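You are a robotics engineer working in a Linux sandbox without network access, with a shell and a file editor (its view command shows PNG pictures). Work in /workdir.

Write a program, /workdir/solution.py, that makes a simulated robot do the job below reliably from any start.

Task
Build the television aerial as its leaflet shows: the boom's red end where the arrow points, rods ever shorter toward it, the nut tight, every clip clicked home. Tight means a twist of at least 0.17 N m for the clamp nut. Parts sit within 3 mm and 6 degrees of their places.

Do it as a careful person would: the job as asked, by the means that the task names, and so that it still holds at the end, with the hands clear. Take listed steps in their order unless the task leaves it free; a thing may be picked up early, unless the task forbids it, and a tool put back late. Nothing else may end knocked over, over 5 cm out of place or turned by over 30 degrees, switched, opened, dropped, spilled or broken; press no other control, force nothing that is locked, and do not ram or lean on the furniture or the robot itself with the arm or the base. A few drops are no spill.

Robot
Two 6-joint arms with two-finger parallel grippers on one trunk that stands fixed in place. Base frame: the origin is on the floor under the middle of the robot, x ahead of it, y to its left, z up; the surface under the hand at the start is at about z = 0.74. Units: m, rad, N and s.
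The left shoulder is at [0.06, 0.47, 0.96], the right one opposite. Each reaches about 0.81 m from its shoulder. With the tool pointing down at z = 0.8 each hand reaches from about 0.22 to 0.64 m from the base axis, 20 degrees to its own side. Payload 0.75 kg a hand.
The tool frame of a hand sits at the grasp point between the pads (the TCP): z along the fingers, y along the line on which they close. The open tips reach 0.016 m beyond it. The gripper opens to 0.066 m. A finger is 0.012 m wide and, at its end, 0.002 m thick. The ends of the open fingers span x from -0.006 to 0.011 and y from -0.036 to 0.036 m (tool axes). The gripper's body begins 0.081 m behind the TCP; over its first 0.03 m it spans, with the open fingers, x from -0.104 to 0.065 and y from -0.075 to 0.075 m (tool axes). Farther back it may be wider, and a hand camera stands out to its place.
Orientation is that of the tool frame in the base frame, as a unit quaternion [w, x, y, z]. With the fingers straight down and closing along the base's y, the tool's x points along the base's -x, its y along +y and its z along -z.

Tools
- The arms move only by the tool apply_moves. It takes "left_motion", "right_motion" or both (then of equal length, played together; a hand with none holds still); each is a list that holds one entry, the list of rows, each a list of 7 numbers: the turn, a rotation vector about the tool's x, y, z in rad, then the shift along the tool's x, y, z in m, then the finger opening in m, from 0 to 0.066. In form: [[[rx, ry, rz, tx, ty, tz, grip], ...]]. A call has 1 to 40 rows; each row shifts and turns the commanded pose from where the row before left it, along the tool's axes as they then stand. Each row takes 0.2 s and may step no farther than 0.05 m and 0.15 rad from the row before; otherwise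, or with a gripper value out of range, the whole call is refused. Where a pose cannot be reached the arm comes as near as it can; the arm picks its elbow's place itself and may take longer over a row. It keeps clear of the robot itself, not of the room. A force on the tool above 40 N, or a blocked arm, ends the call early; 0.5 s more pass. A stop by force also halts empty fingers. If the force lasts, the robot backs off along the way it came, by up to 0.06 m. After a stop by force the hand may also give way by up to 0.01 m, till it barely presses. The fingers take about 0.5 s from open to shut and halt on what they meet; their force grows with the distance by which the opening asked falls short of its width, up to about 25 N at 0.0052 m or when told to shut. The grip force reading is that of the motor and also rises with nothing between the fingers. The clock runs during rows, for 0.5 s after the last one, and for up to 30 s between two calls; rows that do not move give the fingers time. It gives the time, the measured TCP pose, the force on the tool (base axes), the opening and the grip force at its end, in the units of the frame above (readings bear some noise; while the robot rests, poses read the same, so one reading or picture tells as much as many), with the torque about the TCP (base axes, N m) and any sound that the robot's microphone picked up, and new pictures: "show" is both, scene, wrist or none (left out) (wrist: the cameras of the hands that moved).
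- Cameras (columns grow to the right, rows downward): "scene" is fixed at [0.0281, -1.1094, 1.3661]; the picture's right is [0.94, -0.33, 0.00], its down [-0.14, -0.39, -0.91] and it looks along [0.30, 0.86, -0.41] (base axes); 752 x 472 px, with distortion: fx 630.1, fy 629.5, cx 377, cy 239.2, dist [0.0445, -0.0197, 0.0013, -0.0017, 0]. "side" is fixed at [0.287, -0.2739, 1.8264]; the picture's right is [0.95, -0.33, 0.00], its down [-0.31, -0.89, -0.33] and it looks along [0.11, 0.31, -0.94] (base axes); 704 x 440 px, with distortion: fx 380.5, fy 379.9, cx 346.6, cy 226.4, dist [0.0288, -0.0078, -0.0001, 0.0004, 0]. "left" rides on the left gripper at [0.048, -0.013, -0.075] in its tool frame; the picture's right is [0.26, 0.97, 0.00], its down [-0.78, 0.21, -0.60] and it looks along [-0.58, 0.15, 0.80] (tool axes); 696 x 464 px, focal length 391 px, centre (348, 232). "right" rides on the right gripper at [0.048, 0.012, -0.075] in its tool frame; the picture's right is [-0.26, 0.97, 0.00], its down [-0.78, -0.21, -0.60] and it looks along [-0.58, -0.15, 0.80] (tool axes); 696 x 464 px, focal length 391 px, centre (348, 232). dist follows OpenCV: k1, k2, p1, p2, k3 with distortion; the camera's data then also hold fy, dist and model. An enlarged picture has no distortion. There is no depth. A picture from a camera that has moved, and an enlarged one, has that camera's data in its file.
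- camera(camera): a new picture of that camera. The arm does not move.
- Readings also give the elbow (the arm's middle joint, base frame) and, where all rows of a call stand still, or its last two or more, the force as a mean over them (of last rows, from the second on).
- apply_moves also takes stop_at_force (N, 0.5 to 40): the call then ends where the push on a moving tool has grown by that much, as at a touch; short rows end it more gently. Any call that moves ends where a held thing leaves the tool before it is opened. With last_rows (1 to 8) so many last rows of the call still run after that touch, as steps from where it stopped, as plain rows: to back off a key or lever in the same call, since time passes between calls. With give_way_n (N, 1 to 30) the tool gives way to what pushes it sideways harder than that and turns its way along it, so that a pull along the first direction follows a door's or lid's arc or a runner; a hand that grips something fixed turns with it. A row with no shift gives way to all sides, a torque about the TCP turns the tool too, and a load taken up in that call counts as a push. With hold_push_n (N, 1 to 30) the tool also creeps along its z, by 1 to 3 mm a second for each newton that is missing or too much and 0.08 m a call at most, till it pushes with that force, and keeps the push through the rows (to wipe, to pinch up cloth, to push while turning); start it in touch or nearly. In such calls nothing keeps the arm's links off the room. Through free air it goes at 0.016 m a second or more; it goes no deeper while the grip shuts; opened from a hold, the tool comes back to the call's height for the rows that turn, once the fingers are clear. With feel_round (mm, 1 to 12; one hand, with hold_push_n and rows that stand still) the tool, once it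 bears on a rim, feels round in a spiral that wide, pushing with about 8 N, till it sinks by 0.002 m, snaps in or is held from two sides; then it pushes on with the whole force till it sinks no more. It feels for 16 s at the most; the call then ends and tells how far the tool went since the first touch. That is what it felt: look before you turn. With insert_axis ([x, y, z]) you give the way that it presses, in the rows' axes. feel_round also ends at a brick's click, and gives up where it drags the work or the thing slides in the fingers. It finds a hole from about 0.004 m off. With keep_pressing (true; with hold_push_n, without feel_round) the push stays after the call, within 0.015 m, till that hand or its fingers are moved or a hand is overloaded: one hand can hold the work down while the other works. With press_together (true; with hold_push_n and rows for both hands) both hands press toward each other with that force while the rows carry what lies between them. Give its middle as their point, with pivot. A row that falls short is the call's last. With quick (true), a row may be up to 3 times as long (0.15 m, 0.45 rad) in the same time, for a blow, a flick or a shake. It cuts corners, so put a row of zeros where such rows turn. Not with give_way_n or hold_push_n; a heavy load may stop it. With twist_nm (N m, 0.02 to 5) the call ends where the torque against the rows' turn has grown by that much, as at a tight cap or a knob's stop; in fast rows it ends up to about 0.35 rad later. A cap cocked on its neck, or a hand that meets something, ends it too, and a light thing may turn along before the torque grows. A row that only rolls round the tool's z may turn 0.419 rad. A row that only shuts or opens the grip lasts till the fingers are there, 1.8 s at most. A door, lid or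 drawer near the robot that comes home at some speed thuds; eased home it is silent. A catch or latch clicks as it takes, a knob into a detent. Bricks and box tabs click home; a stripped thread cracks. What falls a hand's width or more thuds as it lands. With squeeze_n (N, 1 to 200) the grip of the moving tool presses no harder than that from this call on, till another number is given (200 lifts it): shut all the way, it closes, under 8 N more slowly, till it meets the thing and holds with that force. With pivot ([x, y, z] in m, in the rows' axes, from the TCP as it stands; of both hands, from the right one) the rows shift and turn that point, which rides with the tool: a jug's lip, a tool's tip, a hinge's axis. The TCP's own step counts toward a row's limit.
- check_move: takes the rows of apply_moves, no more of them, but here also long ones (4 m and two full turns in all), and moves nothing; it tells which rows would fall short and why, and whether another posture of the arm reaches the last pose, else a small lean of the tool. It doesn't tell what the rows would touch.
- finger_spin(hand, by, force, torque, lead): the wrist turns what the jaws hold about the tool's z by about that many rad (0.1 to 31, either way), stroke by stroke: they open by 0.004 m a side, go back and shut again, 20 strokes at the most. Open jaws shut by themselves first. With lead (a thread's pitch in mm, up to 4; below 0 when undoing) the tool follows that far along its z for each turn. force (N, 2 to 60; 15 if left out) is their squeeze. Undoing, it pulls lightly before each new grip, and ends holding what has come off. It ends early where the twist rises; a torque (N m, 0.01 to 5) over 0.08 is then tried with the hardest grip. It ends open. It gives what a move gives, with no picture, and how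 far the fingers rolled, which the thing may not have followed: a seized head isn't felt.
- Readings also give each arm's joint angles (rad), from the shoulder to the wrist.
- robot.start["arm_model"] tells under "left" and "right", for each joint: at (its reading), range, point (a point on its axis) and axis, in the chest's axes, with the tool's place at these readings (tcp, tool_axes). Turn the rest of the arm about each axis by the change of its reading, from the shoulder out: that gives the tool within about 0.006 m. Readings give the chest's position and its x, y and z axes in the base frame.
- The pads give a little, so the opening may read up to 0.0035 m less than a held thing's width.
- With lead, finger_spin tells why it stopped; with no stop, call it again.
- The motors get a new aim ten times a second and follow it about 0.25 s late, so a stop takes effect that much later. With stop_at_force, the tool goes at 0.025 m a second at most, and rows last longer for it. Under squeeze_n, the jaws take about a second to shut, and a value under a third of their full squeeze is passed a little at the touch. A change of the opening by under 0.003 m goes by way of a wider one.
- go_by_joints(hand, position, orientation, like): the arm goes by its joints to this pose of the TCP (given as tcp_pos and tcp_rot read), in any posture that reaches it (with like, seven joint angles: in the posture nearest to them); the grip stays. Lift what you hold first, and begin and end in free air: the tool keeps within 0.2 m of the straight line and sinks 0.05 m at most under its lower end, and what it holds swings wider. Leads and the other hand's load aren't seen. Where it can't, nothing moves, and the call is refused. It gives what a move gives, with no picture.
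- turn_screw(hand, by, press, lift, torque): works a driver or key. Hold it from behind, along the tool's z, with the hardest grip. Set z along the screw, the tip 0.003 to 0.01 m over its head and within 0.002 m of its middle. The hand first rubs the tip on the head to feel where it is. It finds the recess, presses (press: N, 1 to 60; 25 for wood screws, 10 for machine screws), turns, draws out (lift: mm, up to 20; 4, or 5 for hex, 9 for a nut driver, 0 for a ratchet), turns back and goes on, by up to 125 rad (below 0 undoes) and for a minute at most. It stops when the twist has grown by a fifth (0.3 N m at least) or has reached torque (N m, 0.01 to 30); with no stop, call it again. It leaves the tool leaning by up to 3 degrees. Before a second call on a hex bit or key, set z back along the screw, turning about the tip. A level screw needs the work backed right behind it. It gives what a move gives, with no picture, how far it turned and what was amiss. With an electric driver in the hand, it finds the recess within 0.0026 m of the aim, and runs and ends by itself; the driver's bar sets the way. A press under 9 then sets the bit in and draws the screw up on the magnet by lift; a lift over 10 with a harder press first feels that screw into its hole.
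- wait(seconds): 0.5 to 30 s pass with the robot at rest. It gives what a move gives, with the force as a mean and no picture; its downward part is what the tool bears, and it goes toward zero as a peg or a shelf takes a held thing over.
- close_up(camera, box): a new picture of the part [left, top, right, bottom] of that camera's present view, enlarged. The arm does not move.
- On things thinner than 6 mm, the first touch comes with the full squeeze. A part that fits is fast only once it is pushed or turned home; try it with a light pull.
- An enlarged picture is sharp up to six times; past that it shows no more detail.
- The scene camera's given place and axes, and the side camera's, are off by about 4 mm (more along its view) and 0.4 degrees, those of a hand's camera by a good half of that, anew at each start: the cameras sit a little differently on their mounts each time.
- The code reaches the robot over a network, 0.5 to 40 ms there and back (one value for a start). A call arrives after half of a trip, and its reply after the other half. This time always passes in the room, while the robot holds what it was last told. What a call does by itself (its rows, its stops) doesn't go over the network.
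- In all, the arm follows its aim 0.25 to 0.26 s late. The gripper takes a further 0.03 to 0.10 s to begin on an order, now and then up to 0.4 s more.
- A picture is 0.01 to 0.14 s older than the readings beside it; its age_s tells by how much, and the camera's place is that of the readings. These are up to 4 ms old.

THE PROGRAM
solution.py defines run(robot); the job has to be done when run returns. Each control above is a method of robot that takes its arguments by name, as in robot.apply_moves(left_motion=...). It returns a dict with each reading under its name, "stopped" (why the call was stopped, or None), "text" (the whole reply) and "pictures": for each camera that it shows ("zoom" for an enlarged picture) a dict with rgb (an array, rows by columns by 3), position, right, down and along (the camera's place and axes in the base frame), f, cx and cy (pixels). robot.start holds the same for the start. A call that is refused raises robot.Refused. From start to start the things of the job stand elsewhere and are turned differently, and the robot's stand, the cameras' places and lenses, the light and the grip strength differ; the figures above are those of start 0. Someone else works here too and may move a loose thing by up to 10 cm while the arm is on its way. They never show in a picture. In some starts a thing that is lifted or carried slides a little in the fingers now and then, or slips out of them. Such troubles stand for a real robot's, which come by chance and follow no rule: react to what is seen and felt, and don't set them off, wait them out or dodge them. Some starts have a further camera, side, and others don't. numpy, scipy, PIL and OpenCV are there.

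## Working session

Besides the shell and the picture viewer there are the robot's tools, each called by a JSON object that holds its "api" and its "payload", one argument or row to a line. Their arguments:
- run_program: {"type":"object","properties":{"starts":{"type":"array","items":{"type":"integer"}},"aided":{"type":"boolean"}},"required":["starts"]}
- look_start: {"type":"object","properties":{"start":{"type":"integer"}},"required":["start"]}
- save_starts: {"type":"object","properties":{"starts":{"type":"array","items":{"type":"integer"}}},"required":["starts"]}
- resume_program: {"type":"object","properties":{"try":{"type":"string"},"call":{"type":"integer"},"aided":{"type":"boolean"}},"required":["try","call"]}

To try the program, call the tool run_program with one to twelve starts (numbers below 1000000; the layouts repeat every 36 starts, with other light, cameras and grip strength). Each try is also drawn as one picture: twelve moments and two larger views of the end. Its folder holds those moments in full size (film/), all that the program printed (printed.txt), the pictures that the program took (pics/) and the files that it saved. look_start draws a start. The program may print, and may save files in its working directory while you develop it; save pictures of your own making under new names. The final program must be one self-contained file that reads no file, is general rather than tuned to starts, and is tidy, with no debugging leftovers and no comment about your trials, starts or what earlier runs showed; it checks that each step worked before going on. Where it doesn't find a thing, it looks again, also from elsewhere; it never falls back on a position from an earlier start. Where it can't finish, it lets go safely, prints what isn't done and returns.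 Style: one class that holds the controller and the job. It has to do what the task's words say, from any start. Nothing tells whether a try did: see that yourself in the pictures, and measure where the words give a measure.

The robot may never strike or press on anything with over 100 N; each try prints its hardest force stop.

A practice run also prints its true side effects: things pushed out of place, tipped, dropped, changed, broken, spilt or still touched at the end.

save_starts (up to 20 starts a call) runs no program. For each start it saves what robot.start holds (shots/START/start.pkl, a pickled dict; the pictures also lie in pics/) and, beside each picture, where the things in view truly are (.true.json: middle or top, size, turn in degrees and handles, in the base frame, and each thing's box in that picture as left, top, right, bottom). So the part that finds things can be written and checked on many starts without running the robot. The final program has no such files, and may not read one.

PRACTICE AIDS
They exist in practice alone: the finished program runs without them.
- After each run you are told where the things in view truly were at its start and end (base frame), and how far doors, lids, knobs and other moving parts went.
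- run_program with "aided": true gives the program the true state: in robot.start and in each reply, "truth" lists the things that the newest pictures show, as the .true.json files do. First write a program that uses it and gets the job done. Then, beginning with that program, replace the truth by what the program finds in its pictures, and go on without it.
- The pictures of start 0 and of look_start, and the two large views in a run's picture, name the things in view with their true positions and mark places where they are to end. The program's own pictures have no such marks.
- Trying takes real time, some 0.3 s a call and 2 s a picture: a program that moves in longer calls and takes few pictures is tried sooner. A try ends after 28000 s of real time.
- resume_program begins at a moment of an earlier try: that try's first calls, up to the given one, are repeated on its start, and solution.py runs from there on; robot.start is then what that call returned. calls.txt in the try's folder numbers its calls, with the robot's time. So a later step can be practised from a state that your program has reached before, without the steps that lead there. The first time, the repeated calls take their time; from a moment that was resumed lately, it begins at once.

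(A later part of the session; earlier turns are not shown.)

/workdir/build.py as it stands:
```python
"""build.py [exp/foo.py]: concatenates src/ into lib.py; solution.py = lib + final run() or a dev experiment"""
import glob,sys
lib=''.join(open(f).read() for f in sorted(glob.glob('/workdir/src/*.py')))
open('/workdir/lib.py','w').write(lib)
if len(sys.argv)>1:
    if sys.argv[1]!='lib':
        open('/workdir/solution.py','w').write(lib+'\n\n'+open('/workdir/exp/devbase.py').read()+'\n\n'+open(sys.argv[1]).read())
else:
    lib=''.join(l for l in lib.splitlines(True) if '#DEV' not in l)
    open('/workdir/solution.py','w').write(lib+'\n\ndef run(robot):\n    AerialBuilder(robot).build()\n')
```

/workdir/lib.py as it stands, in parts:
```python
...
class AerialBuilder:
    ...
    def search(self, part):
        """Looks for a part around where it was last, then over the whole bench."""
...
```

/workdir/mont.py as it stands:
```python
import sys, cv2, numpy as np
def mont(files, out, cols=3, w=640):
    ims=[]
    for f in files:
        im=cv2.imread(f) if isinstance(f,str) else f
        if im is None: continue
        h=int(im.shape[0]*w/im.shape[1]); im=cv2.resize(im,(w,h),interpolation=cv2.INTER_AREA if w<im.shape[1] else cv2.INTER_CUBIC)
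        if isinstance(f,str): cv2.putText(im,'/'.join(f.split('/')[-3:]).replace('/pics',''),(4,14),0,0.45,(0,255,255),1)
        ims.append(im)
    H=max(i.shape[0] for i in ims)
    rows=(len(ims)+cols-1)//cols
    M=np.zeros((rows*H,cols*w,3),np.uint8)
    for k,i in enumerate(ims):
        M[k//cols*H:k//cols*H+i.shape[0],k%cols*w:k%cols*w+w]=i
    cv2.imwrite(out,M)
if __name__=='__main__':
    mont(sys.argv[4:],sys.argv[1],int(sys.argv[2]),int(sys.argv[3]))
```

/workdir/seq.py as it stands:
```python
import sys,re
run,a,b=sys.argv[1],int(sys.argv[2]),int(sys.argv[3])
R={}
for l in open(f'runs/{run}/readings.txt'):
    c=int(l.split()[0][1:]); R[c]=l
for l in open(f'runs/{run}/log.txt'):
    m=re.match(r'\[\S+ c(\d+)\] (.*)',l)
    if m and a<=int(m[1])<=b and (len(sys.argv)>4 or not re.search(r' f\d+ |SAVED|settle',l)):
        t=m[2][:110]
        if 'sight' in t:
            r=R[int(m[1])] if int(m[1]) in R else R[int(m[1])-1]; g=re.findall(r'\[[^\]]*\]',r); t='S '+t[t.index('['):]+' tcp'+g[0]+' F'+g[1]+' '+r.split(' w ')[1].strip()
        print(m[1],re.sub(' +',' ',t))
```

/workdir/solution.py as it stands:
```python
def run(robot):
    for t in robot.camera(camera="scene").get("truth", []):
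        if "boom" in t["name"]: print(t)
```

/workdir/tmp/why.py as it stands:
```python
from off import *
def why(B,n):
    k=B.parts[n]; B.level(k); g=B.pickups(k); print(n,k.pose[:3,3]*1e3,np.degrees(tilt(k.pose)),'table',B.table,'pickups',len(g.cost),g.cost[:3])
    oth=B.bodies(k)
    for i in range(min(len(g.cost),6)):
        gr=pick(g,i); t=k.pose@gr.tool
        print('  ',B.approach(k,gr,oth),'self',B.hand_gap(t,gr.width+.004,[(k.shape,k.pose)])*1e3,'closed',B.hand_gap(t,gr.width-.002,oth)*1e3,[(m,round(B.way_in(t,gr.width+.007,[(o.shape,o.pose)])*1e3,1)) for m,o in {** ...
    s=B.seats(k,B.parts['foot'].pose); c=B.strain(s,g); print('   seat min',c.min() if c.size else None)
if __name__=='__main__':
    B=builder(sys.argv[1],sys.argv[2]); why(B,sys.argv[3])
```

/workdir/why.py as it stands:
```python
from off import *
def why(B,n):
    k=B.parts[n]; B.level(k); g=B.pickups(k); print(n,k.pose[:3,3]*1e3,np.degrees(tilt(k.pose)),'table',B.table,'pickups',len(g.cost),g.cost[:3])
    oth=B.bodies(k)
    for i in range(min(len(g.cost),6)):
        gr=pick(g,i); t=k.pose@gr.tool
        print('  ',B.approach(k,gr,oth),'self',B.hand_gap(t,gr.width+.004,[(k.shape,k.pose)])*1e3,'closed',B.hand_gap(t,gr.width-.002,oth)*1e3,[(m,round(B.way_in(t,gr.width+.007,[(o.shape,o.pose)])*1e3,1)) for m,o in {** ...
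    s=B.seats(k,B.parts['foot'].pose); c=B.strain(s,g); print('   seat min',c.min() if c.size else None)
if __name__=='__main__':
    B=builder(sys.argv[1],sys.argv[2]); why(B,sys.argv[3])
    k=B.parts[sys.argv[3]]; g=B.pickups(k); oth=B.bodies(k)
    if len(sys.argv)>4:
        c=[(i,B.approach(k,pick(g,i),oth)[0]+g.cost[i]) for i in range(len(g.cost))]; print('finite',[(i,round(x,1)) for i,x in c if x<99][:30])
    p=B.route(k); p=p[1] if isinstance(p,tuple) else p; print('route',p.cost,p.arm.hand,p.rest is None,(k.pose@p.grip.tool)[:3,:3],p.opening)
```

```bash
cd /workdir; export OMP_NUM_THREADS=1; python3 build.py lib; python3 off.py 038_start5 f53 f55; grep -E "^c(9[4-9]|100|29[0-5]|52[0-4]) " runs/038_start5/readings.txt | cut -c1-200; cat runs/038_start*/log.txt | python3 -c "
import sys,re,numpy as np
seqs=[];cur=[]
for l in sys.stdin:
    m=re.search(r'settle \[(.*)\]',l)
    if m: cur.append([float(x) for x in m[1].split()][:3])
    elif cur: seqs.append(np.array(cur));cur=[]
np.set_printoptions(precision=2,suppress=True)
print(len(seqs),[sum(len(s)==k for s in seqs) for k in (1,2,3)])
for k in range(3):
    a=np.array([s[k] for s in seqs if len(s)>k]); print(k,len(a),a.mean(0),a.std(0),(np.abs(a).max(1)<1.2).mean())
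a=np.array([s[-1] for s in seqs]); print('final',np.percentile(np.abs(a).max(1),[50,75,90,95,99]), np.percentile(a[:,2],[1,5,25,50,75,95,99]))
for s in seqs:
    if len(s)==3: print(s.round(1).tolist())
" | head -70
```

```text
c95 251.3 r [463.3 -72.6 788.5] F [3.2 4.5 4. ] T [-29.  22.  -3.] q [45.1 51.  61.5 -3.1 62.5 38.2] w 19.7 33
c97 252.4 r [462.9 -72.8 784.2] F [-10.1 -10.4   4.1] T [-35.  19.   0.] q [45.1 51.5 61.5 -3.1 62.2 38.3] w 19.7 33
c98 253.8 r [463.2 -73.1 782.6] F [6.9 5.3 8.8] T [-35.  23.  -5.] q [45.1 51.5 61.8 -3.3 61.7 38.5] w 19.7 33
c100 255.6 r [453.3 -80.2 806.8] F [8.6 7.9 1.4] T [-13.  28.  -4.] q [45.2 51.1 57.4 -2.6 72.2 37.9] w 19.6 33
c291 672.9 r [309.1   1.4 799.9] F [1.9 4.4 4.4] T [-23.  22.   0.] q [ 61.4  46.8  67.1   0.9  66.4 146.7] w 29.9 0
c292 674.9 r [309.    1.  775.6] F [ 2.   4.5 -0.2] T [-4. 11.  2.] q [ 61.4  49.1  67.8   0.9  63.4 146.7] w 29.9 0
c293 676.5 r [308.2  -0.4 774.1] F [ 7.  11.8 -2.1] T [-22.  20.  -6.] q [ 61.4  49.   68.2   0.9  63.2 146.7] w 29.9 0
c294 678.2 r [308.1  -0.7 772.7] F [ 3.4  6.4 -2.4] T [ 0.  3. -5.] q [ 61.4  49.   68.6   0.9  62.7 146.7] w 29.9 0
c295 679.4 r [307.9  -1.2 772.9] F [-1.  -2.1 -0.3] T [ 31. -12.  -4.] q [ 61.4  49.   68.6   0.9  62.9 146.7] w 10.9 33
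c520 1024.8 l [597.1 226.8 788.2] F [ 2.5 -1.   4. ] T [10. 26.  3.] q [-26.3  57.   50.3   5.2  65.8 150.1] w 29.8 0
c521 1026.7 l [602.6 228.3 765.8] F [15.4 -6.3 -0.1] T [ 4. 29.  4.] q [-25.9  59.9  49.1   5.2  63.6 150.3] w 29.8 0
c522 1028.2 l [600.8 228.4 765.6] F [-7.8  2.7 -0.9] T [ 8. -6. -3.] q [-25.9  59.9  49.1   5.   64.1 150.7] w 29.8 0
c523 1029.7 l [601.2 228.4 764.8] F [ 9.2 -4.2 -2.8] T [-8.  6.  0.] q [-25.9  60.   49.    5.1  64.  150.5] w 29.8 0
c524 1030.9 l [600.6 228.3 764.2] F [15.6 -8.  -0.3] T [ 0. 21.  7.] q [-26.   60.   49.2   5.2  63.9 150.4] w 11.1 33
252 [94, 76, 82]
0 252 [0.28 0.27 0.01] [1.11 1.11 2.19] 0.3373015873015873
1 158 [0.32 0.12 0.46] [0.9  0.84 1.52] 0.43037974683544306
2 82 [0.27 0.15 0.41] [1.01 0.88 1.66] 0.4146341463414634
final [ 0.9   1.2   1.8   2.5  10.39] [-10.38  -1.29  -0.4    0.2    0.7    1.74   3.1 ]
[[-1.6, 1.1, 0.6], [0.4, 0.5, 2.4], [0.2, -0.3, 0.3]]
[[1.2, -1.0, -0.7], [1.8, -0.4, 0.1], [0.8, -0.9, 0.4]]
[[-0.2, -0.5, -1.4], [-0.0, -0.2, -1.4], [0.3, 0.1, -0.1]]
[[2.1, 2.6, 1.4], [-0.4, -0.3, 2.6], [-0.6, 0.1, -0.2]]
[[1.7, -1.0, 0.8], [1.3, -0.4, 1.1], [-0.7, 1.5, -1.1]]
[[-0.2, -2.0, 0.4], [0.7, 0.1, 2.1], [0.5, -0.4, 1.7]]
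[[1.3, 0.3, -0.6], [0.7, 0.6, 1.4], [0.0, 1.0, 0.1]]
[[-1.4, 0.2, 0.5], [-1.3, 0.9, 0.3], [-0.2, 0.2, 0.3]]
[[-2.1, -2.0, -2.8], [-2.0, -2.0, -3.2], [-1.3, 0.5, -2.8]]
[[2.0, -1.4, 0.4], [0.4, -2.2, -0.7], [2.1, -0.2, 1.4]]
[[1.5, 1.0, 1.5], [0.2, 1.1, -1.3], [0.4, 1.3, -1.1]]
[[0.3, -0.1, 1.4], [1.3, 0.4, 2.4], [1.1, 0.8, 1.5]]
[[-1.0, 1.5, -0.4], [-0.8, 2.3, 0.2], [-0.8, 1.9, -0.4]]
[[-0.1, 1.7, 2.9], [0.4, 0.7, 2.1], [1.1, 0.4, 2.0]]
[[-0.6, -0.3, -2.0], [-0.2, 0.2, -1.5], [-0.0, 0.5, -0.3]]
[[1.3, 0.7, -0.5], [-0.6, -0.1, 1.4], [0.4, 0.3, 1.8]]
[[-1.3, -0.1, -0.5], [-1.0, -0.4, -2.4], [-2.2, -2.9, -7.2]]
[[0.3, -0.6, -3.5], [-1.7, 0.1, -0.1], [-1.3, -0.3, -0.8]]
[[1.8, 1.8, -0.5], [1.8, 0.2, 2.5], [1.8, 0.6, 1.9]]
[[2.6, 0.1, 1.3], [3.1, -0.7, 1.9], [1.9, -0.3, 1.4]]
[[-0.0, 1.6, 1.6], [0.4, 0.8, 1.9], [0.7, 0.1, 4.0]]
[[-0.6, -1.6, -2.2], [-0.4, -0.2, -1.7], [-0.4, 0.8, 0.7]]
[[0.0, -0.9, -1.5], [-0.1, 0.4, -1.7], [-0.3, 0.7, -0.9]]
[[0.1, -0.3, -2.3], [-0.6, -0.6, -2.6], [0.7, 0.5, 3.1]]
[[0.6, 0.5, 4.0], [0.9, 1.1, 4.7], [0.6, 1.1, 4.0]]
[[-0.4, 0.7, 3.0], [-0.3, 0.5, 1.8], [-0.4, 0.1, 0.4]]
[[0.6, -0.6, -1.7], [0.4, 1.1, 1.3], [0.0, -0.3, 0.2]]
[[0.4, 0.8, 2.7], [-0.1, 0.1, 1.4], [0.5, 0.6, 1.5]]
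[[1.4, 0.7, -1.1], [1.0, 0.2, -1.9], [-0.8, -1.0, -1.4]]
[[0.1, 0.6, 2.0], [0.5, 0.9, 2.2], [0.2, 1.1, 0.9]]
[[0.1, 2.2, 2.0], [1.8, 1.4, 2.2], [0.9, 0.9, 0.7]]
[[0.9, 0.0, 1.5], [1.3, -0.5, 1.0], [-0.3, -1.8, -0.1]]
[[-0.2, 0.2, 1.9], [0.8, 0.9, 1.8], [-0.0, -0.0, 1.1]]
[[0.0, 0.2, 2.3], [1.6, 0.2, 3.0], [-0.1, 0.1, 0.7]]
[[1.0, 0.9, 2.9], [0.6, 0.2, 2.3], [0.9, 0.8, 2.2]]
[[2.3, -0.7, 2.8], [1.7, 0.1, 2.5], [1.1, 0.1, 1.5]]
[[-0.4, -0.9, -1.4], [1.2, -0.3, 1.0], [0.7, -0.3, 1.5]]
[[0.6, 0.5, 2.4], [0.8, 0.1, 2.3], [1.2, -0.3, 1.3]]
[[0.5, -0.2, 1.4], [0.1, -0.6, 1.4], [-0.5, 0.4, 1.0]]
[[0.1, 0.9, 2.0], [1.0, 0.5, 1.5], [0.4, -0.0, -0.1]]
[[1.4, 0.8, 1.7], [0.2, 0.8, 1.8], [0.8, 0.5, 1.5]]
[[0.5, 1.4, 0.2], [-0.0, 0.6, 1.4], [-0.2, -0.1, -1.0]]
[[-2.4, 1.3, -0.4], [-0.7, 0.2, -1.5], [0.2, 0.4, -1.0]]
[[2.2, 1.0, 2.4], [1.5, 1.2, 0.8], [0.3, 0.5, 0.3]]
[[0.2, 0.9, 2.8], [0.3, 0.9, 2.9], [0.5, 0.9, 2.5]]
[[1.2, 1.2, 0.8], [-0.0, -0.4, 1.6], [1.2, 1.6, 0.5]]
[[1.3, 0.7, 1.3], [1.4, 0.6, 1.0], [-0.9, -0.9, -1.4]]
[[0.4, 1.1, 2.2], [1.1, 1.3, 0.4], [1.8, 0.3, 2.2]]
[[0.8, -0.9, 2.4], [1.9, -0.1, 1.1], [1.5, -0.3, 0.7]]
[[2.2, 0.0, 0.7], [1.6, -0.6, 1.0], [0.8, -0.9, 0.3]]
[[-0.0, 1.5, -0.3], [-0.2, 2.1, -0.6], [0.1, 1.0, -0.3]]
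[[1.5, -1.9, 4.1], [0.2, -2.3, 1.8], [-0.9, -1.0, 1.0]]
[[0.6, 2.7, 1.5], [-0.3, 1.9, -0.2], [-0.8, 1.5, 0.2]]
[[-1.3, -1.3, 1.8], [1.2, -1.7, 6.6], [0.6, -0.8, 1.4]]
[[1.0, -0.1, 1.6], [0.6, 0.2, 2.2], [1.5, 0.8, 0.9]]
[[0.7, 1.7, 0.4], [-1.1, -0.1, -2.0], [-1.3, 0.2, 0.1]]
[[0.7, -2.0, 0.2], [1.5, -0.6, 1.7], [1.6, -0.3, 3.1]]
[[1.2, 1.6, 1.2], [1.0, 1.3, 1.1], [0.2, 1.2, 1.4]]
[[0.4, -0.4, -1.5], [-0.1, 1.2, 0.6], [-0.2, -0.5, -1.0]]
[[-0.2, 2.1, 2.2], [1.5, 0.5, 2.8], [0.5, 1.1, 2.5]]
[[2.0, 1.0, 1.2], [1.7, 0.9, 1.0], [1.2, -0.6, 0.9]]
[[0.2, -0.6, 1.8], [2.0, -0.7, 1.9], [1.5, -0.7, 2.7]]
[[-0.3, 0.5, -2.0], [0.2, 0.6, -1.6], [0.8, 1.1, 0.5]]
[[1.4, -1.9, 2.7], [1.8, -1.2, 3.4], [2.5, -0.7, 0.9]]
[[1.0, -0.5, -1.3], [0.2, -1.2, -2.5], [0.7, -0.2, 0.2]]
```

View /workdir/tmp/m.png

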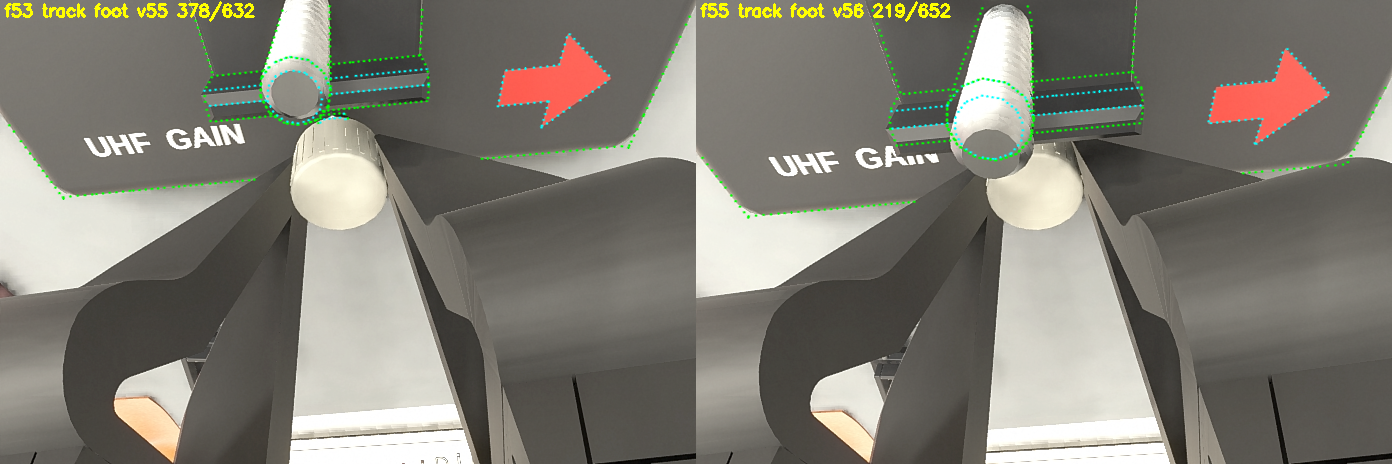

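```bash
cd /workdir; export OMP_NUM_THREADS=1; cat src/55_fit.py; python3 seq.py 038_start11 130 175 all | cut -c1-170; grep -E "^c14[0-9] " runs/038_start11/readings.txt | cut -c1-200
```

```text
    # -------------------------------------------------- fitting shapes to views

    def outline(self, shape, pose, view, spacing):
        """Points on the edges of a shape that face the camera, so many pixels apart."""
        towards = apply(inverse(pose), view.camera[:3, 3]) - (shape.start + shape.end) / 2
        first, second = (shape.first * towards).sum(1) > 0, (shape.second * towards).sum(1) > 0
        rim = first != second
        shown = np.flatnonzero(rim | (first & second & ~shape.smooth))
        along, towards, corner = (shape.end - shape.start)[shown], towards[shown], shape.corner[shown]
        across = np.cross(along, towards) / (towards ** 2).sum(1, keepdims=True)
        lengths = np.linalg.norm(across, axis=1) * view.f
        ends = np.cumsum(lengths)
        marks = np.arange(spacing / 2, ends[-1], spacing)
        index = np.searchsorted(ends, marks)
        across = unit(across) * np.where((across * corner).sum(1, keepdims=True) < 0, -1, 1)
        bulge = np.where(rim[shown, None], across, unit(corner)) - corner
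        edge, share = shown[index], (ends[index] - marks) / lengths[index]
        points = shape.start[edge] + share[:, None] * along[index] + shape.rounding[edge] * bulge[index]
        world = apply(pose, points)
        pixels = self.project(view, world)
        normals = unit((across[index] @ pose[:3, :3].T @ view.camera[:3, :3])[:, :2])
        inside = np.all((pixels > 4) & (pixels < view.size - 5), axis=1)
        return pick(Record(edge=edge, share=share, points=points, world=world, pixels=pixels, normals=normals,
                           rim=rim[edge], flat=shape.flat[edge], paint=shape.paint[edge]), inside)

    def fingers(self, tool, width):
        """The shape and pose of both fingers."""
        return [(shape, tool @ frame(Y * side * width / 2)) for side, shape in FINGERS.items()]

    @staticmethod
    def hidden(view, points, bodies):
        """Which points these shapes, at their poses, hide from the camera."""
        eye, result = view.camera[:3, 3], np.zeros(len(points), bool)
        rays = unit(points - eye)
        for shape, pose in bodies:
            close = ~result & (np.linalg.norm(np.cross(rays, apply(pose, shape.centre) - eye), axis=1) < shape.radius)
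            if close.any():
                back = inverse(pose)
                result[close] = hides(shape, apply(back, points[close]), apply(back, eye))
        return result

    def free_mask(self, view):
        """The part of a picture that the fingers leave free."""
        if "free" not in view.cache:
            mask = np.full(view.size[::-1], 255, np.uint8)
            for shape, pose in self.fingers(view.tool, view.width):
                for corners in shape.corners:
                    hull = cv2.convexHull(np.int32(self.project(view, apply(pose, corners))))
                    cv2.fillConvexPoly(mask, hull, 0)
            view.cache["free"] = mask
        return view.cache["free"]

    def gain(self, view):
        """The factors that rid a picture of its colour cast and bring it to a standard exposure."""
        if "gain" not in view.cache:
            pixels = view.rgb[::4, ::4][self.free_mask(view)[::4, ::4] > 0] / view.arm.cast
            view.cache["gain"] = np.float32(np.clip(160 / np.percentile(pixels.mean(1), 70), 0.7, 1.3) / view.arm.cast)
        return view.cache["gain"]

    def colours(self, view):
        return view.rgb * self.gain(view)

    def find_edges(self, view, outline, reach):
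        """Across each point of an outline: where the picture has edges, and how well each suits."""
        steps = np.arange(-reach - 4, reach + 5)
        along = outline.normals[:, ::-1] * [1.3, -1.3]
        grid = np.float32(outline.pixels[:, None] + outline.normals[:, None] * steps[:, None])
        strips = [cv2.remap(view.rgb, grid + np.float32(along * side)[:, None], None, cv2.INTER_LINEAR,
                            borderMode=cv2.BORDER_REPLICATE) * self.gain(view) for side in (-1, 0, 1)]
        profile = sum(strips) / 3
        slope = np.sqrt(((profile[:, 2:] - profile[:, :-2]) ** 2).mean(2))
        skew = np.sqrt(((strips[2] - strips[0])[:, 4:-4] ** 2).mean(2))
        before, middle, after = slope[:, 2:-4], slope[:, 3:-3], slope[:, 4:-2]
        offsets = steps[4:-4] + (after - before) / np.maximum(2 * (2 * middle - before - after), 1e-3)
        contrast = np.maximum(middle - np.minimum(slope[:, :-6], slope[:, 6:]) - 0.5 * skew, 0) ** 2
        merit = contrast / (contrast + 0.5 * profile[:, 4:-4].mean(2) + 4) * ((middle > before) & (middle >= after))
        like = likeness(profile, outline.paint[:, None])
        inner, outer = like[:, 2:-6], like[:, 6:-2]
        suits = np.where(outline.rim[:, None], inner, np.where(
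            outline.flat[:, None], np.maximum(inner, outer), np.minimum(inner, outer)))
        return np.clip(offsets, -reach - 1, reach + 1), merit * suits

    def pixel_slopes(self, view, outline, origin):
        """How far each outline point moves across its edge as the pose is nudged."""
        local = (outline.world - view.camera[:3, 3]) @ view.camera[:3, :3]
        depth = -(outline.normals * local[:, :2]).sum(1) / local[:, 2]
        push = (np.c_[outline.normals, depth] * view.f / local[:, 2:]) @ view.camera[:3, :3].T
        return np.c_[push, np.cross(outline.world - origin, push)]

    def visible_outline(self, shape, pose, view, around, spacing=4):
        outline = self.outline(shape, pose, view, spacing)
        return pick(outline, ~self.hidden(view, outline.world, [(shape, pose), *around, *view.blockers]))

    def fit(self, shape, pose, views, weight, around=(), reaches=(9, 5, 3), slack=VIEW_SLACK):
        """The pose at which a shape's edges best meet those in the views; the weight is that of the first pose.

        Each view may differ from the common pose by its slack, and show the shape a little swollen by glare."""
        prior, own, slack = pose, np.zeros((len(views), 7)), np.r_[slack, GLARE] ** 2
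        for reach in reaches:
            evidence = []
            for index, view in enumerate(views):
                outline = self.visible_outline(shape, nudged(pose, own[index, :6]), view, around, max(reach * 0.6, 3))
                if len(outline.edge) > 2:
                    slopes = np.c_[self.pixel_slopes(view, outline, pose[:3, 3]), outline.rim]
                    offsets, merit = self.find_edges(view, outline, reach)
                    evidence.append((index, outline, slopes, offsets + slopes[:, :6] @ own[index, :6, None], merit))
            step, total = np.zeros(7), weight
            for share in (0.7, 0.55, 0.4, 0.3, 0.25):
                width, total, pull, each = max(share * reach, 0.8), weight, weight @ difference(prior, pose), []
                for index, outline, slopes, offsets, merit in evidence:
                    votes = merit * np.exp(-0.5 * ((offsets - (slopes @ (step + own[index]))[:, None]) / width) ** 2)
                    weighted = slopes.T * PAINT_TRUST[outline.paint] / (votes.sum(1) + 0.15) / (0.8 + width) ** 2
                    stiffness, force = weighted * votes.sum(1) @ slopes, weighted @ (votes * offsets).sum(1)
                    soften = np.linalg.inv(np.eye(7) + stiffness * slack)
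                    each.append((index, soften @ stiffness, soften @ force))
                    total, pull = total + each[-1][1][:6, :6], pull + each[-1][2][:6]
                step[:6] = np.linalg.solve(total, pull)
                for index, stiffness, force in each:
                    own[index] = slack * (force - stiffness @ step)
            pose = nudged(pose, step[:6])
        met, shown = np.zeros((2, len(views)))
        for index, outline, slopes, offsets, merit in evidence:
            best = (merit * np.exp(-0.5 * (offsets - (slopes @ (step + own[index]))[:, None]) ** 2)).max(1)
            worth = np.where(outline.rim | outline.flat, 1, 0.4) * np.sqrt(PAINT_TRUST[outline.paint])
            met[index], shown[index] = best @ worth, worth.sum()
        return Record(pose=pose, weight=total, seen=[nudged(pose, step[:6]) for step in own], met=met, shown=shown,
                      score=met.sum() / (shown.sum() + 8))
132  f72 hold boom v [70] 0.89 of 399 [-0.4 -0.4 0.4 21.7 -2.7 -1.6]
132  f73 track foot v [69, 70] 0.61 of 370 [-0.2 -0.2 0.2 -1.4 6.3 0.2]
132 S [-0.2 0.5 1.4 9.3 -2.5 5.1] tcp[ 423.6 -134.7 826.5] F[1.4 1.9 9.7] 14.7 28
136  f74 track foot v [71] 0.73 of 772 [-0.2 -0.3 -0. -1.2 2.7 6.2]
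136  f75 check boom v [71] 0.86 of 371 [-0.3 -0.2 1.5 -0.9 -7.4 -0.8]
136 DONE boom
136 SAVED real 358 cpu 49 MB 511
136 seat washer right 1.56 [ -0.6 0. -100. ]
137  f76 track washer v [72] 0.64 of 52 [ 0.9 0.6 0.6 -0. -0.2 -0.4]
138  f77 track washer v [72, 73] 0.54 of 70 [-0.3 -0. 1. -0.1 -0.3 -1.1]
139  settle [-2.7 -1. -0.5 -3.7 6.5 2.7]
140  settle [ 0.2 0.4 0.6 -0.5 0.2 -2.4]
141 gripped washer 11 12 28
141  off [-0.1 0.4 -0.6 0.6 0.4 2.3]
142  f78 hold washer v [74] 0.64 of 84 [-0.7 -0. -0.3 -0.3 -3.7 -0.1]
144  f79 hold washer v [75] 0.67 of 85 [-0.2 -0. 0.1 0.9 1. 0.1]
144  f80 track foot v [75] 0.73 of 622 [ 0.1 -0.1 -0.2 -2.6 -2.8 2.4]
144 S [ 2.7 -1.6 37.5 -11.9 -5.1 -1.4] tcp[ 422.5 -136.3 864.3] F[-5.1 -5.5 2.5] 11.0 28
146  f81 hold washer v [76] 0.65 of 84 [ 0.1 -0. -0. -0.3 -4. -0.1]
146  f82 track foot v [75, 76] 0.69 of 711 [-0.1 0.4 0.5 2.6 0.8 -1.2]
146 S [-0.4 1.4 24.9 6.4 -6. -1.7] tcp[ 425.6 -133.6 852.1] F[2.2 1.2 5. ] 11.0 28
148 TROUBLE the washer has slipped out of the fingers
148 SAVED real 381 cpu 50 MB 511
c140 308.0 r [ 339.  -329.4  769.5] F [ 4.1  1.  -2.6] T [-8. 25. -3.] q [ 26.7  19.1 128.8   0.9  32.6  27.6] w 29.7 0
c141 309.1 r [ 339.1 -329.4  769.5] F [2.8 0.9 0.5] T [-4. 10. -2.] q [ 26.7  19.1 128.8   0.9  32.6  27.6] w 11.0 28
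c142 310.6 r [ 338.4 -330.1  807.7] F [-1.8 -1.7 -9.7] T [ 20. -26.  -5.] q [ 26.7  12.5 128.    0.8  40.2  27.8] w 11.0 28
c143 314.6 r [ 422.5 -136.3  864.3] F [-5.1 -5.5  2.5] T [-20.  23.   1.] q [ 42.4  34.   77.4   1.4  69.8 140.9] w 11.0 28
c145 315.6 r [ 425.6 -133.6  852.1] F [2.2 1.2 5. ] T [-18.  26.   2.] q [ 42.6  35.1  77.8   0.8  67.3 141.4] w 11.0 28
c147 318.3 r [ 425.2 -131.9  836.3] F [ 3.   3.8 13. ] T [-25.  25.   4.] q [ 42.6  36.3  79.    1.3  64.5 141.1] w 6.4 28
c149 319.6 r [ 424.9 -131.9  836. ] F [-6.7 -6.1 -1.7] T [ 10. -28.  -1.] q [ 42.6  36.3  79.1   1.4  64.4 140.9] w 6.6 28
```

```bash
cd /workdir; export OMP_NUM_THREADS=1; cat runs/038_start*/log.txt | python3 -c "
import sys,re,numpy as np
seqs=[];cur=[]
for l in sys.stdin:
    m=re.search(r'settle \[(.*)\]',l)
    if m: cur.append([float(x) for x in m[1].split()][:3])
    elif cur: seqs.append(np.array(cur));cur=[]
P=np.array([(s[k],s[k+1]) for s in seqs for k in range(len(s)-1) if np.abs(s).max()<6])
for i in range(3):
    a=np.polyfit(P[:,0,i],P[:,1,i],1); print(i,a,P[:,1,i].std(),(P[:,1,i]-np.polyval(a,P[:,0,i])).std())
for s in seqs:
    if np.abs(s).max()>6: print(s.tolist())
"; grep -B6 -A3 -E "settle \[.* -(1[0-9]|[6-9])\.[0-9]* +[-0-9.]+ +[-0-9.]+ +[-0-9.]+ *\]" runs/038_start*/log.txt | cut -c1-170 | head -70
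```

```text
0 [0.41557263 0.15025225] 0.931849990794276 0.8021759334685298
1 [0.41940083 0.03560774] 0.8288967411726101 0.7168821226840614
2 [0.39857864 0.29480885] 1.4367511288937544 1.2205417636159044
[[-1.3, -0.1, -0.5], [-1.0, -0.4, -2.4], [-2.2, -2.9, -7.2]]
[[-1.3, -1.3, 1.8], [1.2, -1.7, 6.6], [0.6, -0.8, 1.4]]
[[4.7, 6.9, -14.3]]
[[4.7, 6.8, -14.2]]
[[4.7, 6.6, -13.7]]
runs/038_start11/log.txt-[200.6 c83] SAVED  real 259 cpu 46 MB 511
runs/038_start11/log.txt-[200.6 c83] shift foot right 5.44 [ 425.  -130.   738.2] 85
runs/038_start11/log.txt-[204.3 c84]  f47 track foot v [53] 0.67 of 524 [0.5 0.5 0.2 3.7 7.6 0.5]
runs/038_start11/log.txt-[205.6 c85]  f48 track foot v [53, 54] 0.63 of 623 [-0.2 -0.1  0.1 -0.6  0.7  3.1]
runs/038_start11/log.txt-[207.6 c86]    settle [-1.3 -0.1 -0.5 -5.1  2.9 -1.6]
runs/038_start11/log.txt-[208.9 c87]    settle [-1.  -0.4 -2.4 -2.6  0.2  0.3]
runs/038_start11/log.txt:[210.5 c88]    settle [-2.2 -2.9 -7.2 -6.2  6.1 -1.8]
runs/038_start11/log.txt-[211.6 c89] gripped foot 31.9 32 27.9
runs/038_start11/log.txt-[211.6 c89]    off [ 6.6 -0.3  4.2  1.9  8.5 -3.4]
runs/038_start11/log.txt-[229.6 c92] slid [-2.9  1.8 -1.8  5.7  3.6 25.1]
--
runs/038_start6/log.txt-[874.6 c481] SAVED  real 1072 cpu 71 MB 527
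runs/038_start6/log.txt-[890.1 c486]  f259 find purple director v [184, 186] 0.59 of 107 [0.]
runs/038_start6/log.txt-[890.1 c486] shift purple director left 11.1 [335.6 269.1 750.9] 28
runs/038_start6/log.txt-[904.6 c487]  f260 track purple director v [189] 0.69 of 113 [-0.3 -0.  -2.1  0.8 -2.   3.6]
runs/038_start6/log.txt-[906.0 c488]  f261 track purple director v [189, 190] 0.65 of 176 [ 0.4  0.4 -0.3  2.7 -0.7  0.9]
runs/038_start6/log.txt-[907.2 c489]    ROBOT ["left hand out of reach, approached as far as the arm can: row 3 (row 3: the arm would meet the robot's body; short by 0.00
runs/038_start6/log.txt:[907.2 c489]    settle [  4.7   6.9 -14.3   1.7  -3.8  -1.2]
runs/038_start6/log.txt-[907.9 c490]    ROBOT ["left hand out of reach, approached as far as the arm can: row 1 (row 1: the arm would meet the robot's body; short by 0.00
runs/038_start6/log.txt:[907.9 c490]    settle [  4.7   6.8 -14.2   1.4  -3.9  -1.3]
runs/038_start6/log.txt-[908.6 c491]    ROBOT ["left hand out of reach, approached as far as the arm can: row 1 (row 1: the arm would meet the robot's body; short by 0.00
runs/038_start6/log.txt:[908.6 c491]    settle [  4.7   6.6 -13.7   0.2  -4.2  -1.3]
runs/038_start6/log.txt-[909.8 c492] gripped purple director 0 6 25.9
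runs/038_start6/log.txt-[913.6 c495] TROUBLE the fingers did not close on the purple director
runs/038_start6/log.txt-[913.6 c495] SAVED  real 1119 cpu 80 MB 527
```

```bash
cd /workdir; export OMP_NUM_THREADS=1; python3 seq.py 038_start11 148 999 all | cut -c1-170; ls runs/038_start11 runs/038_start11/film; python3 off.py 038_start11 v76 v77 v78 v79 v80 v81
```

```text
148 TROUBLE the washer has slipped out of the fingers
148 SAVED real 381 cpu 50 MB 511
188 TROUBLE the washer is nowhere to be seen
188 SAVED real 518 cpu 70 MB 511
226  f83 find washer v [176, 191] 0.49 of 12 [0.]
226 shift red director left 3.3 [322.5 -15.1 746.2] -26.8
228  f84 track red director v [200] 0.66 of 104 [ 1.4 -0.7 0.9 -1. 0.9 1.6]
229  f85 track red director v [200, 201] 0.67 of 149 [ 0.2 -0.1 -0.5 1.4 2.4 4.4]
230  settle [ 0.5 1.1 -1.7 0.8 4.4 6.4]
231  settle [-0.3 0.4 -0.9 -3.6 6.6 2.6]
232 gripped red director 4.4 6 28.4
232  off [-0.9 0.7 1.1 -5.4 -1.3 -1.9]
233  slid red director 0.531 0.643
233  f86 hold red director v [202] 0.64 of 133 [ 1. -0.8 -0.4 5.4 46.5 -6.7]
235  f87 hold red director v [203] 0.65 of 132 [ 0. 0. 0. -3.5 0.7 -1.3]
240  f88 track red director v [204] 0.60 of 111 [-2.9 1.8 0.6 0.6 -2.2 -8.3]
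240 SAVED real 692 cpu 93 MB 511
240 TROUBLE no arm can get at the washer
240 SAVED real 693 cpu 94 MB 511
277 TROUBLE the washer is nowhere to be seen
277 SAVED real 822 cpu 113 MB 511
315 TROUBLE the washer is nowhere to be seen
315 SAVED real 964 cpu 134 MB 511
353 TROUBLE the washer is nowhere to be seen
353 SAVED real 1106 cpu 157 MB 511
353 SAVED end real 1106 cpu 157 MB 511
runs/038_start11:
calls.txt
film
film.png
fits
log.txt
pics
printed.txt
readings.txt
solution.py
state.pkl
states
views

runs/038_start11/film:
00_0s.png
01_24s.png
02_85s.png
03_113s.png
04_164s.png
05_220s.png
06_306s.png
07_392s.png
08_551s.png
09_679s.png
10_889s.png
11_940s.png
```

View /workdir/tmp/m.png

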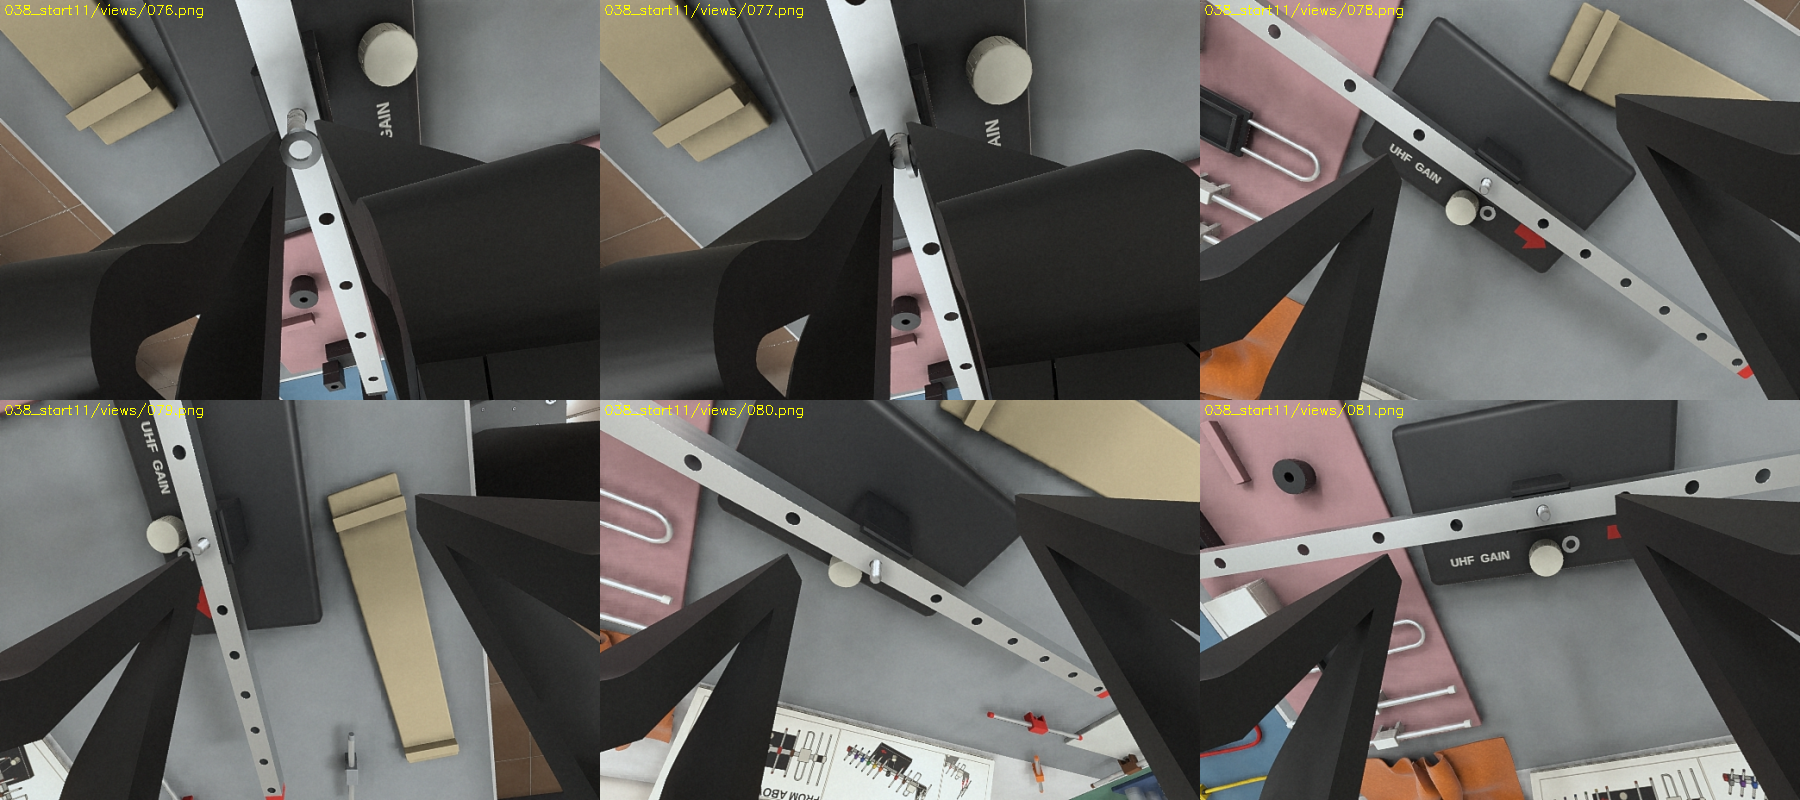

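```bash
cd /workdir; export OMP_NUM_THREADS=1; python3 seq.py 038_start6 470 999 | grep -v "^[0-9]* S \|off \|gripped" | cut -c1-170; ls runs/038_start6/states | sort -n | tail -12 | tr '\n' ' '; N=$(ls runs/038_start6/views/*.png | wc -l); python3 off.py 038_start6 v$((N-1)) v$((N-2)) v$((N-3)) v$((N-4))
```

```text
475  ROBOT ["left hand out of reach, approached as far as the arm can: row 12 (row 12: the arm would meet the ro
476  ROBOT ["left hand out of reach, approached as far as the arm can: row 1 (row 1: the arm would meet the robo
477  ROBOT ["left hand out of reach, approached as far as the arm can: row 1 (row 1: the arm would meet the robo
481 TROUBLE the purple director is not where it was
486 shift purple director left 11.1 [335.6 269.1 750.9] 28
489  ROBOT ["left hand out of reach, approached as far as the arm can: row 3 (row 3: the arm would meet the robo
490  ROBOT ["left hand out of reach, approached as far as the arm can: row 1 (row 1: the arm would meet the robo
491  ROBOT ["left hand out of reach, approached as far as the arm can: row 1 (row 1: the arm would meet the robo
495 TROUBLE the fingers did not close on the purple director
500 shift purple director left 11.5 [334.7 244.1 750.9] -2.04
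514 seat purple director left 0.955 [ 1. 0.3 -100. ]
521 TROUBLE the foot is not where it was
533 seat purple director left 0.835 [ 0.4 -0.5 -100. ]
546  ROBOT ['heard: snap']
551 DONE purple director
551 seat grey director left 0.655 [ 1.5 -0.1 -100. ]
564  ROBOT ['heard: snap']
569 DONE grey director
569 seat dipole right 1.9 [ 1.6 -0.1 -100. ]
582  ROBOT ['heard: snap']
587 DONE dipole
587 seat balun right 1.1 [ -0.2 -0.2 -100. ]
606 DONE balun
606 shift bracket right 0.697 [ 459.7 -460.8 750.3] 178
618 TROUBLE no arm can get at the cover
623 TROUBLE no arm can get at the cover
628 TROUBLE no arm can get at the cover
481.pkl 495.pkl 514.pkl 521.pkl 533.pkl 551.pkl 569.pkl 587.pkl 606.pkl 618.pkl 623.pkl 628.pkl 
```

View /workdir/tmp/m.png

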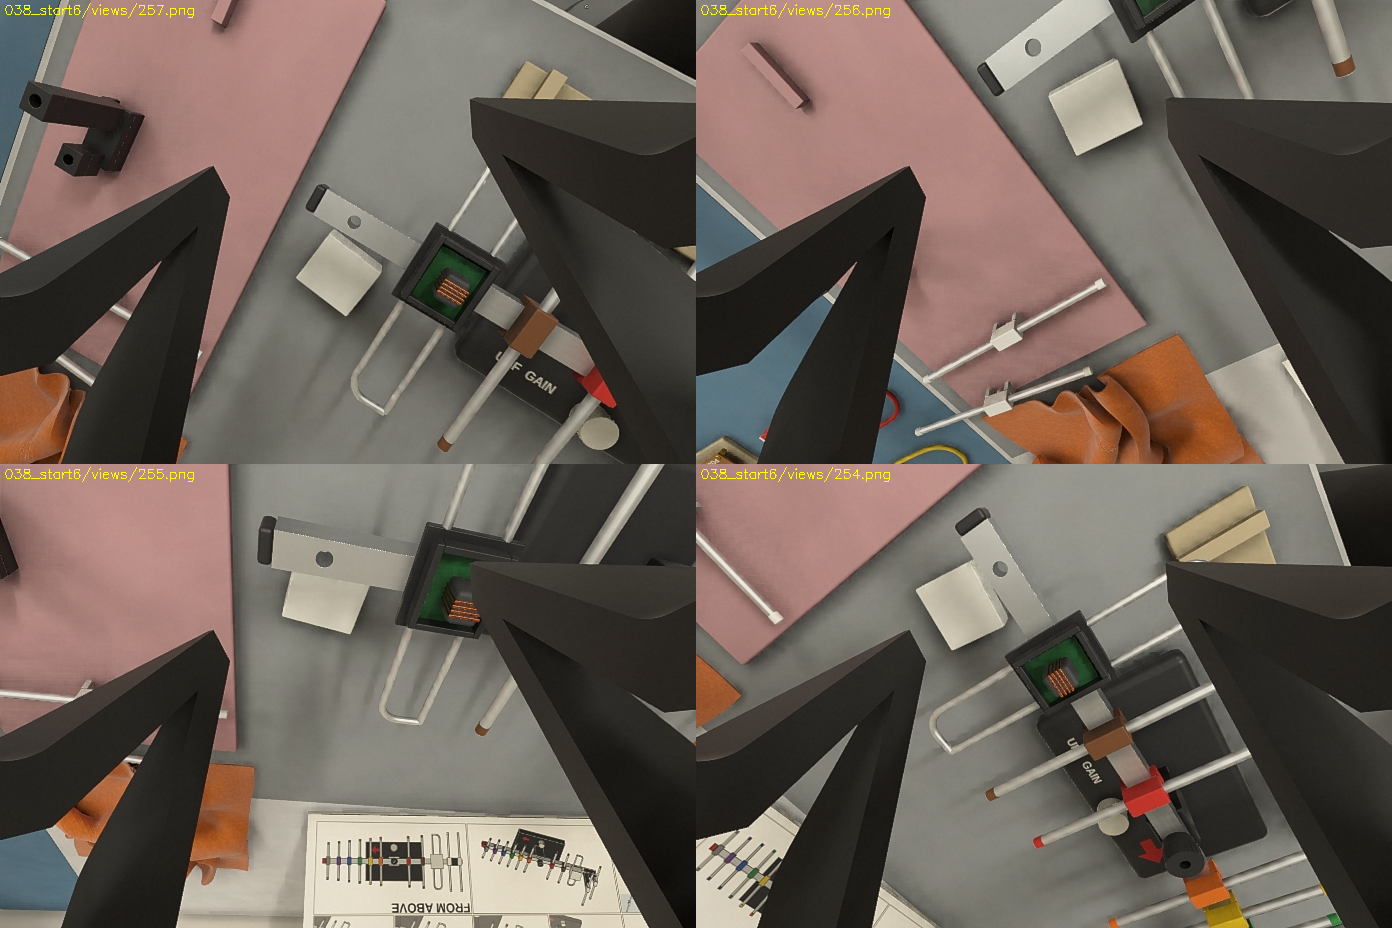

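```bash
cd /workdir; export OMP_NUM_THREADS=1; grep -E "^c(474|475|477|488|489|491) " runs/038_start6/readings.txt | cut -c1-200; grep -h "robot's body" runs/0*/log.txt | cut -c1-330 | head -5;  grep -l "robot's body" runs/0*/log.txt; grep "shift \|seat purple" runs/038_start6/log.txt; grep "find cover" runs/038_start6/log.txt; python3 why.py 038_start6 628 cover 1 2>&1 | tail -14 | cut -c1-250
```

```text
c474 865.5 l [359.  185.1 899.7] F [  7.2 -11.7  -4.1] T [-11.   8.   8.] q [-61.7  30.3  89.7  39.3  86.   77.3] w 4.6 34
c475 868.4 l [325.2 199.7 818.5] F [-2.3  8.1  5.6] T [22. -5. 23.] q [-70.7  37.1 106.2  54.9  75.7 112.4] w 4.6 33
c477 869.9 l [325.1 198.6 818.2] F [-1.8  5.3  5.3] T [20. -2. 23.] q [-70.8  37.2 106.1  54.9  75.6 112.3] w 4.6 33
c488 906.0 l [282.1  94.7 781.3] F [ 0.6 -3.9  4.1] T [24.  9.  9.] q [-70.1  45.4  81.1  23.9  75.7 124.5] w 12.5 0
c489 907.2 l [283.9 100.4 771.8] F [ 1.  -3.7  3.8] T [25. 14. 14.] q [-69.6  45.8  82.5  24.2  73.9 124.1] w 12.5 0
c491 908.6 l [283.9 100.7 771.3] F [ 0.2 -2.3  4.6] T [26. 10. 16.] q [-69.6  45.9  82.5  24.2  73.9 124.1] w 12.5 0
[92.3 c29]    ROBOT ["right hand out of reach, approached as far as the arm can: row 3 (row 3: the arm would meet the robot's body; short by 0.004 m and 0.0 rad)"]
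[93.5 c30]    ROBOT ["right hand out of reach, approached as far as the arm can: row 1 (row 1: the arm would meet the robot's body; short by 0.029 m and 0.0 rad)"]
[109.3 c28]    ROBOT ["left hand out of reach, approached as far as the arm can: row 3 (row 3: the arm would meet the robot's body; short by 0.003 m and 0.0 rad)"]
[110.6 c29]    ROBOT ["left hand out of reach, approached as far as the arm can: row 1 (row 1: the arm would meet the robot's body; short by 0.029 m and 0.0 rad)"]
[649.5 c230]    ROBOT ["left hand out of reach, approached as far as the arm can: row 2 (row 2: the arm would meet the robot's body; short by 0.004 m and 0.0 rad)"]
runs/036_start11/log.txt
runs/036_start14/log.txt
runs/036_start6/log.txt
runs/038_start1/log.txt
runs/038_start11/log.txt
runs/038_start6/log.txt
[39.5 c15] shift nut right 0.475 [ 388.3 -358.2  750.3] -32
[91.0 c29] shift foot right 1.61 [425.  -90.  742.3] 85
[467.6 c216] shift red director left 11.3 [325.  -30.7 750.9] 178
[530.7 c251] shift brown director left 1.49 [325.  -30.7 750.3] 178
[813.6 c452] shift purple director left 47.1 [504.3  88.  748.3] -155
[840.0 c466] shift purple director left 14 [358.  193.4 751.6] -122
[890.1 c486] shift purple director left 11.1 [335.6 269.1 750.9] 28
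[928.8 c500] shift purple director left 11.5 [334.7 244.1 750.9] -2.04
[962.7 c514] seat purple director left 0.955 [   1.     0.3 -100. ]
[1002.8 c533] seat purple director left 0.835 [   0.4   -0.5 -100. ]
[1135.6 c606] shift bracket right 0.697 [ 459.7 -460.8  750.3] 178
[39.5 c15]  f7 find cover v [3, 11] 0.82 of 68 [0.]
[1168.7 c623]  f332 find cover v [249, 252] 0.94 of 91 [0.]
[1184.9 c628]  f333 find cover v [253, 257] 0.93 of 91 [0.]
   (inf, 0.066) self 2.049999999999965 closed -9.55017460382715 [('dipole', np.float64(-7.6))]
   (inf, 0.066) self 2.000000000000019 closed -7.812437325231791 [('boom', np.float64(-9.6)), ('dipole', np.float64(-7.8)), ('balun', np.float64(-1.1))]
   (inf, 0.066) self 1.999999999999908 closed -9.451121161166423 [('boom', np.float64(-9.6)), ('dipole', np.float64(-9.2)), ('balun', np.float64(-6.4))]
   seat min 0.0012821877119258435
finite []
Traceback (most recent call last):
  File "/workdir/why.py", line 14, in <module>
    p=B.route(k); p=p[1] if isinstance(p,tuple) else p; print('route',p.cost,p.arm.hand,p.rest is None,(k.pose@p.grip.tool)[:3,:3],p.opening)
  File "/workdir/lib.py", line 1599, in route
    return (part, staged) if staged else self.make_room(part)
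                                         ~~~~~~~~~~~~~~^^^^^^
  File "/workdir/lib.py", line 1585, in make_room
    raise RuntimeError(f"no arm can get at the {part.name}")
RuntimeError: no arm can get at the cover
```

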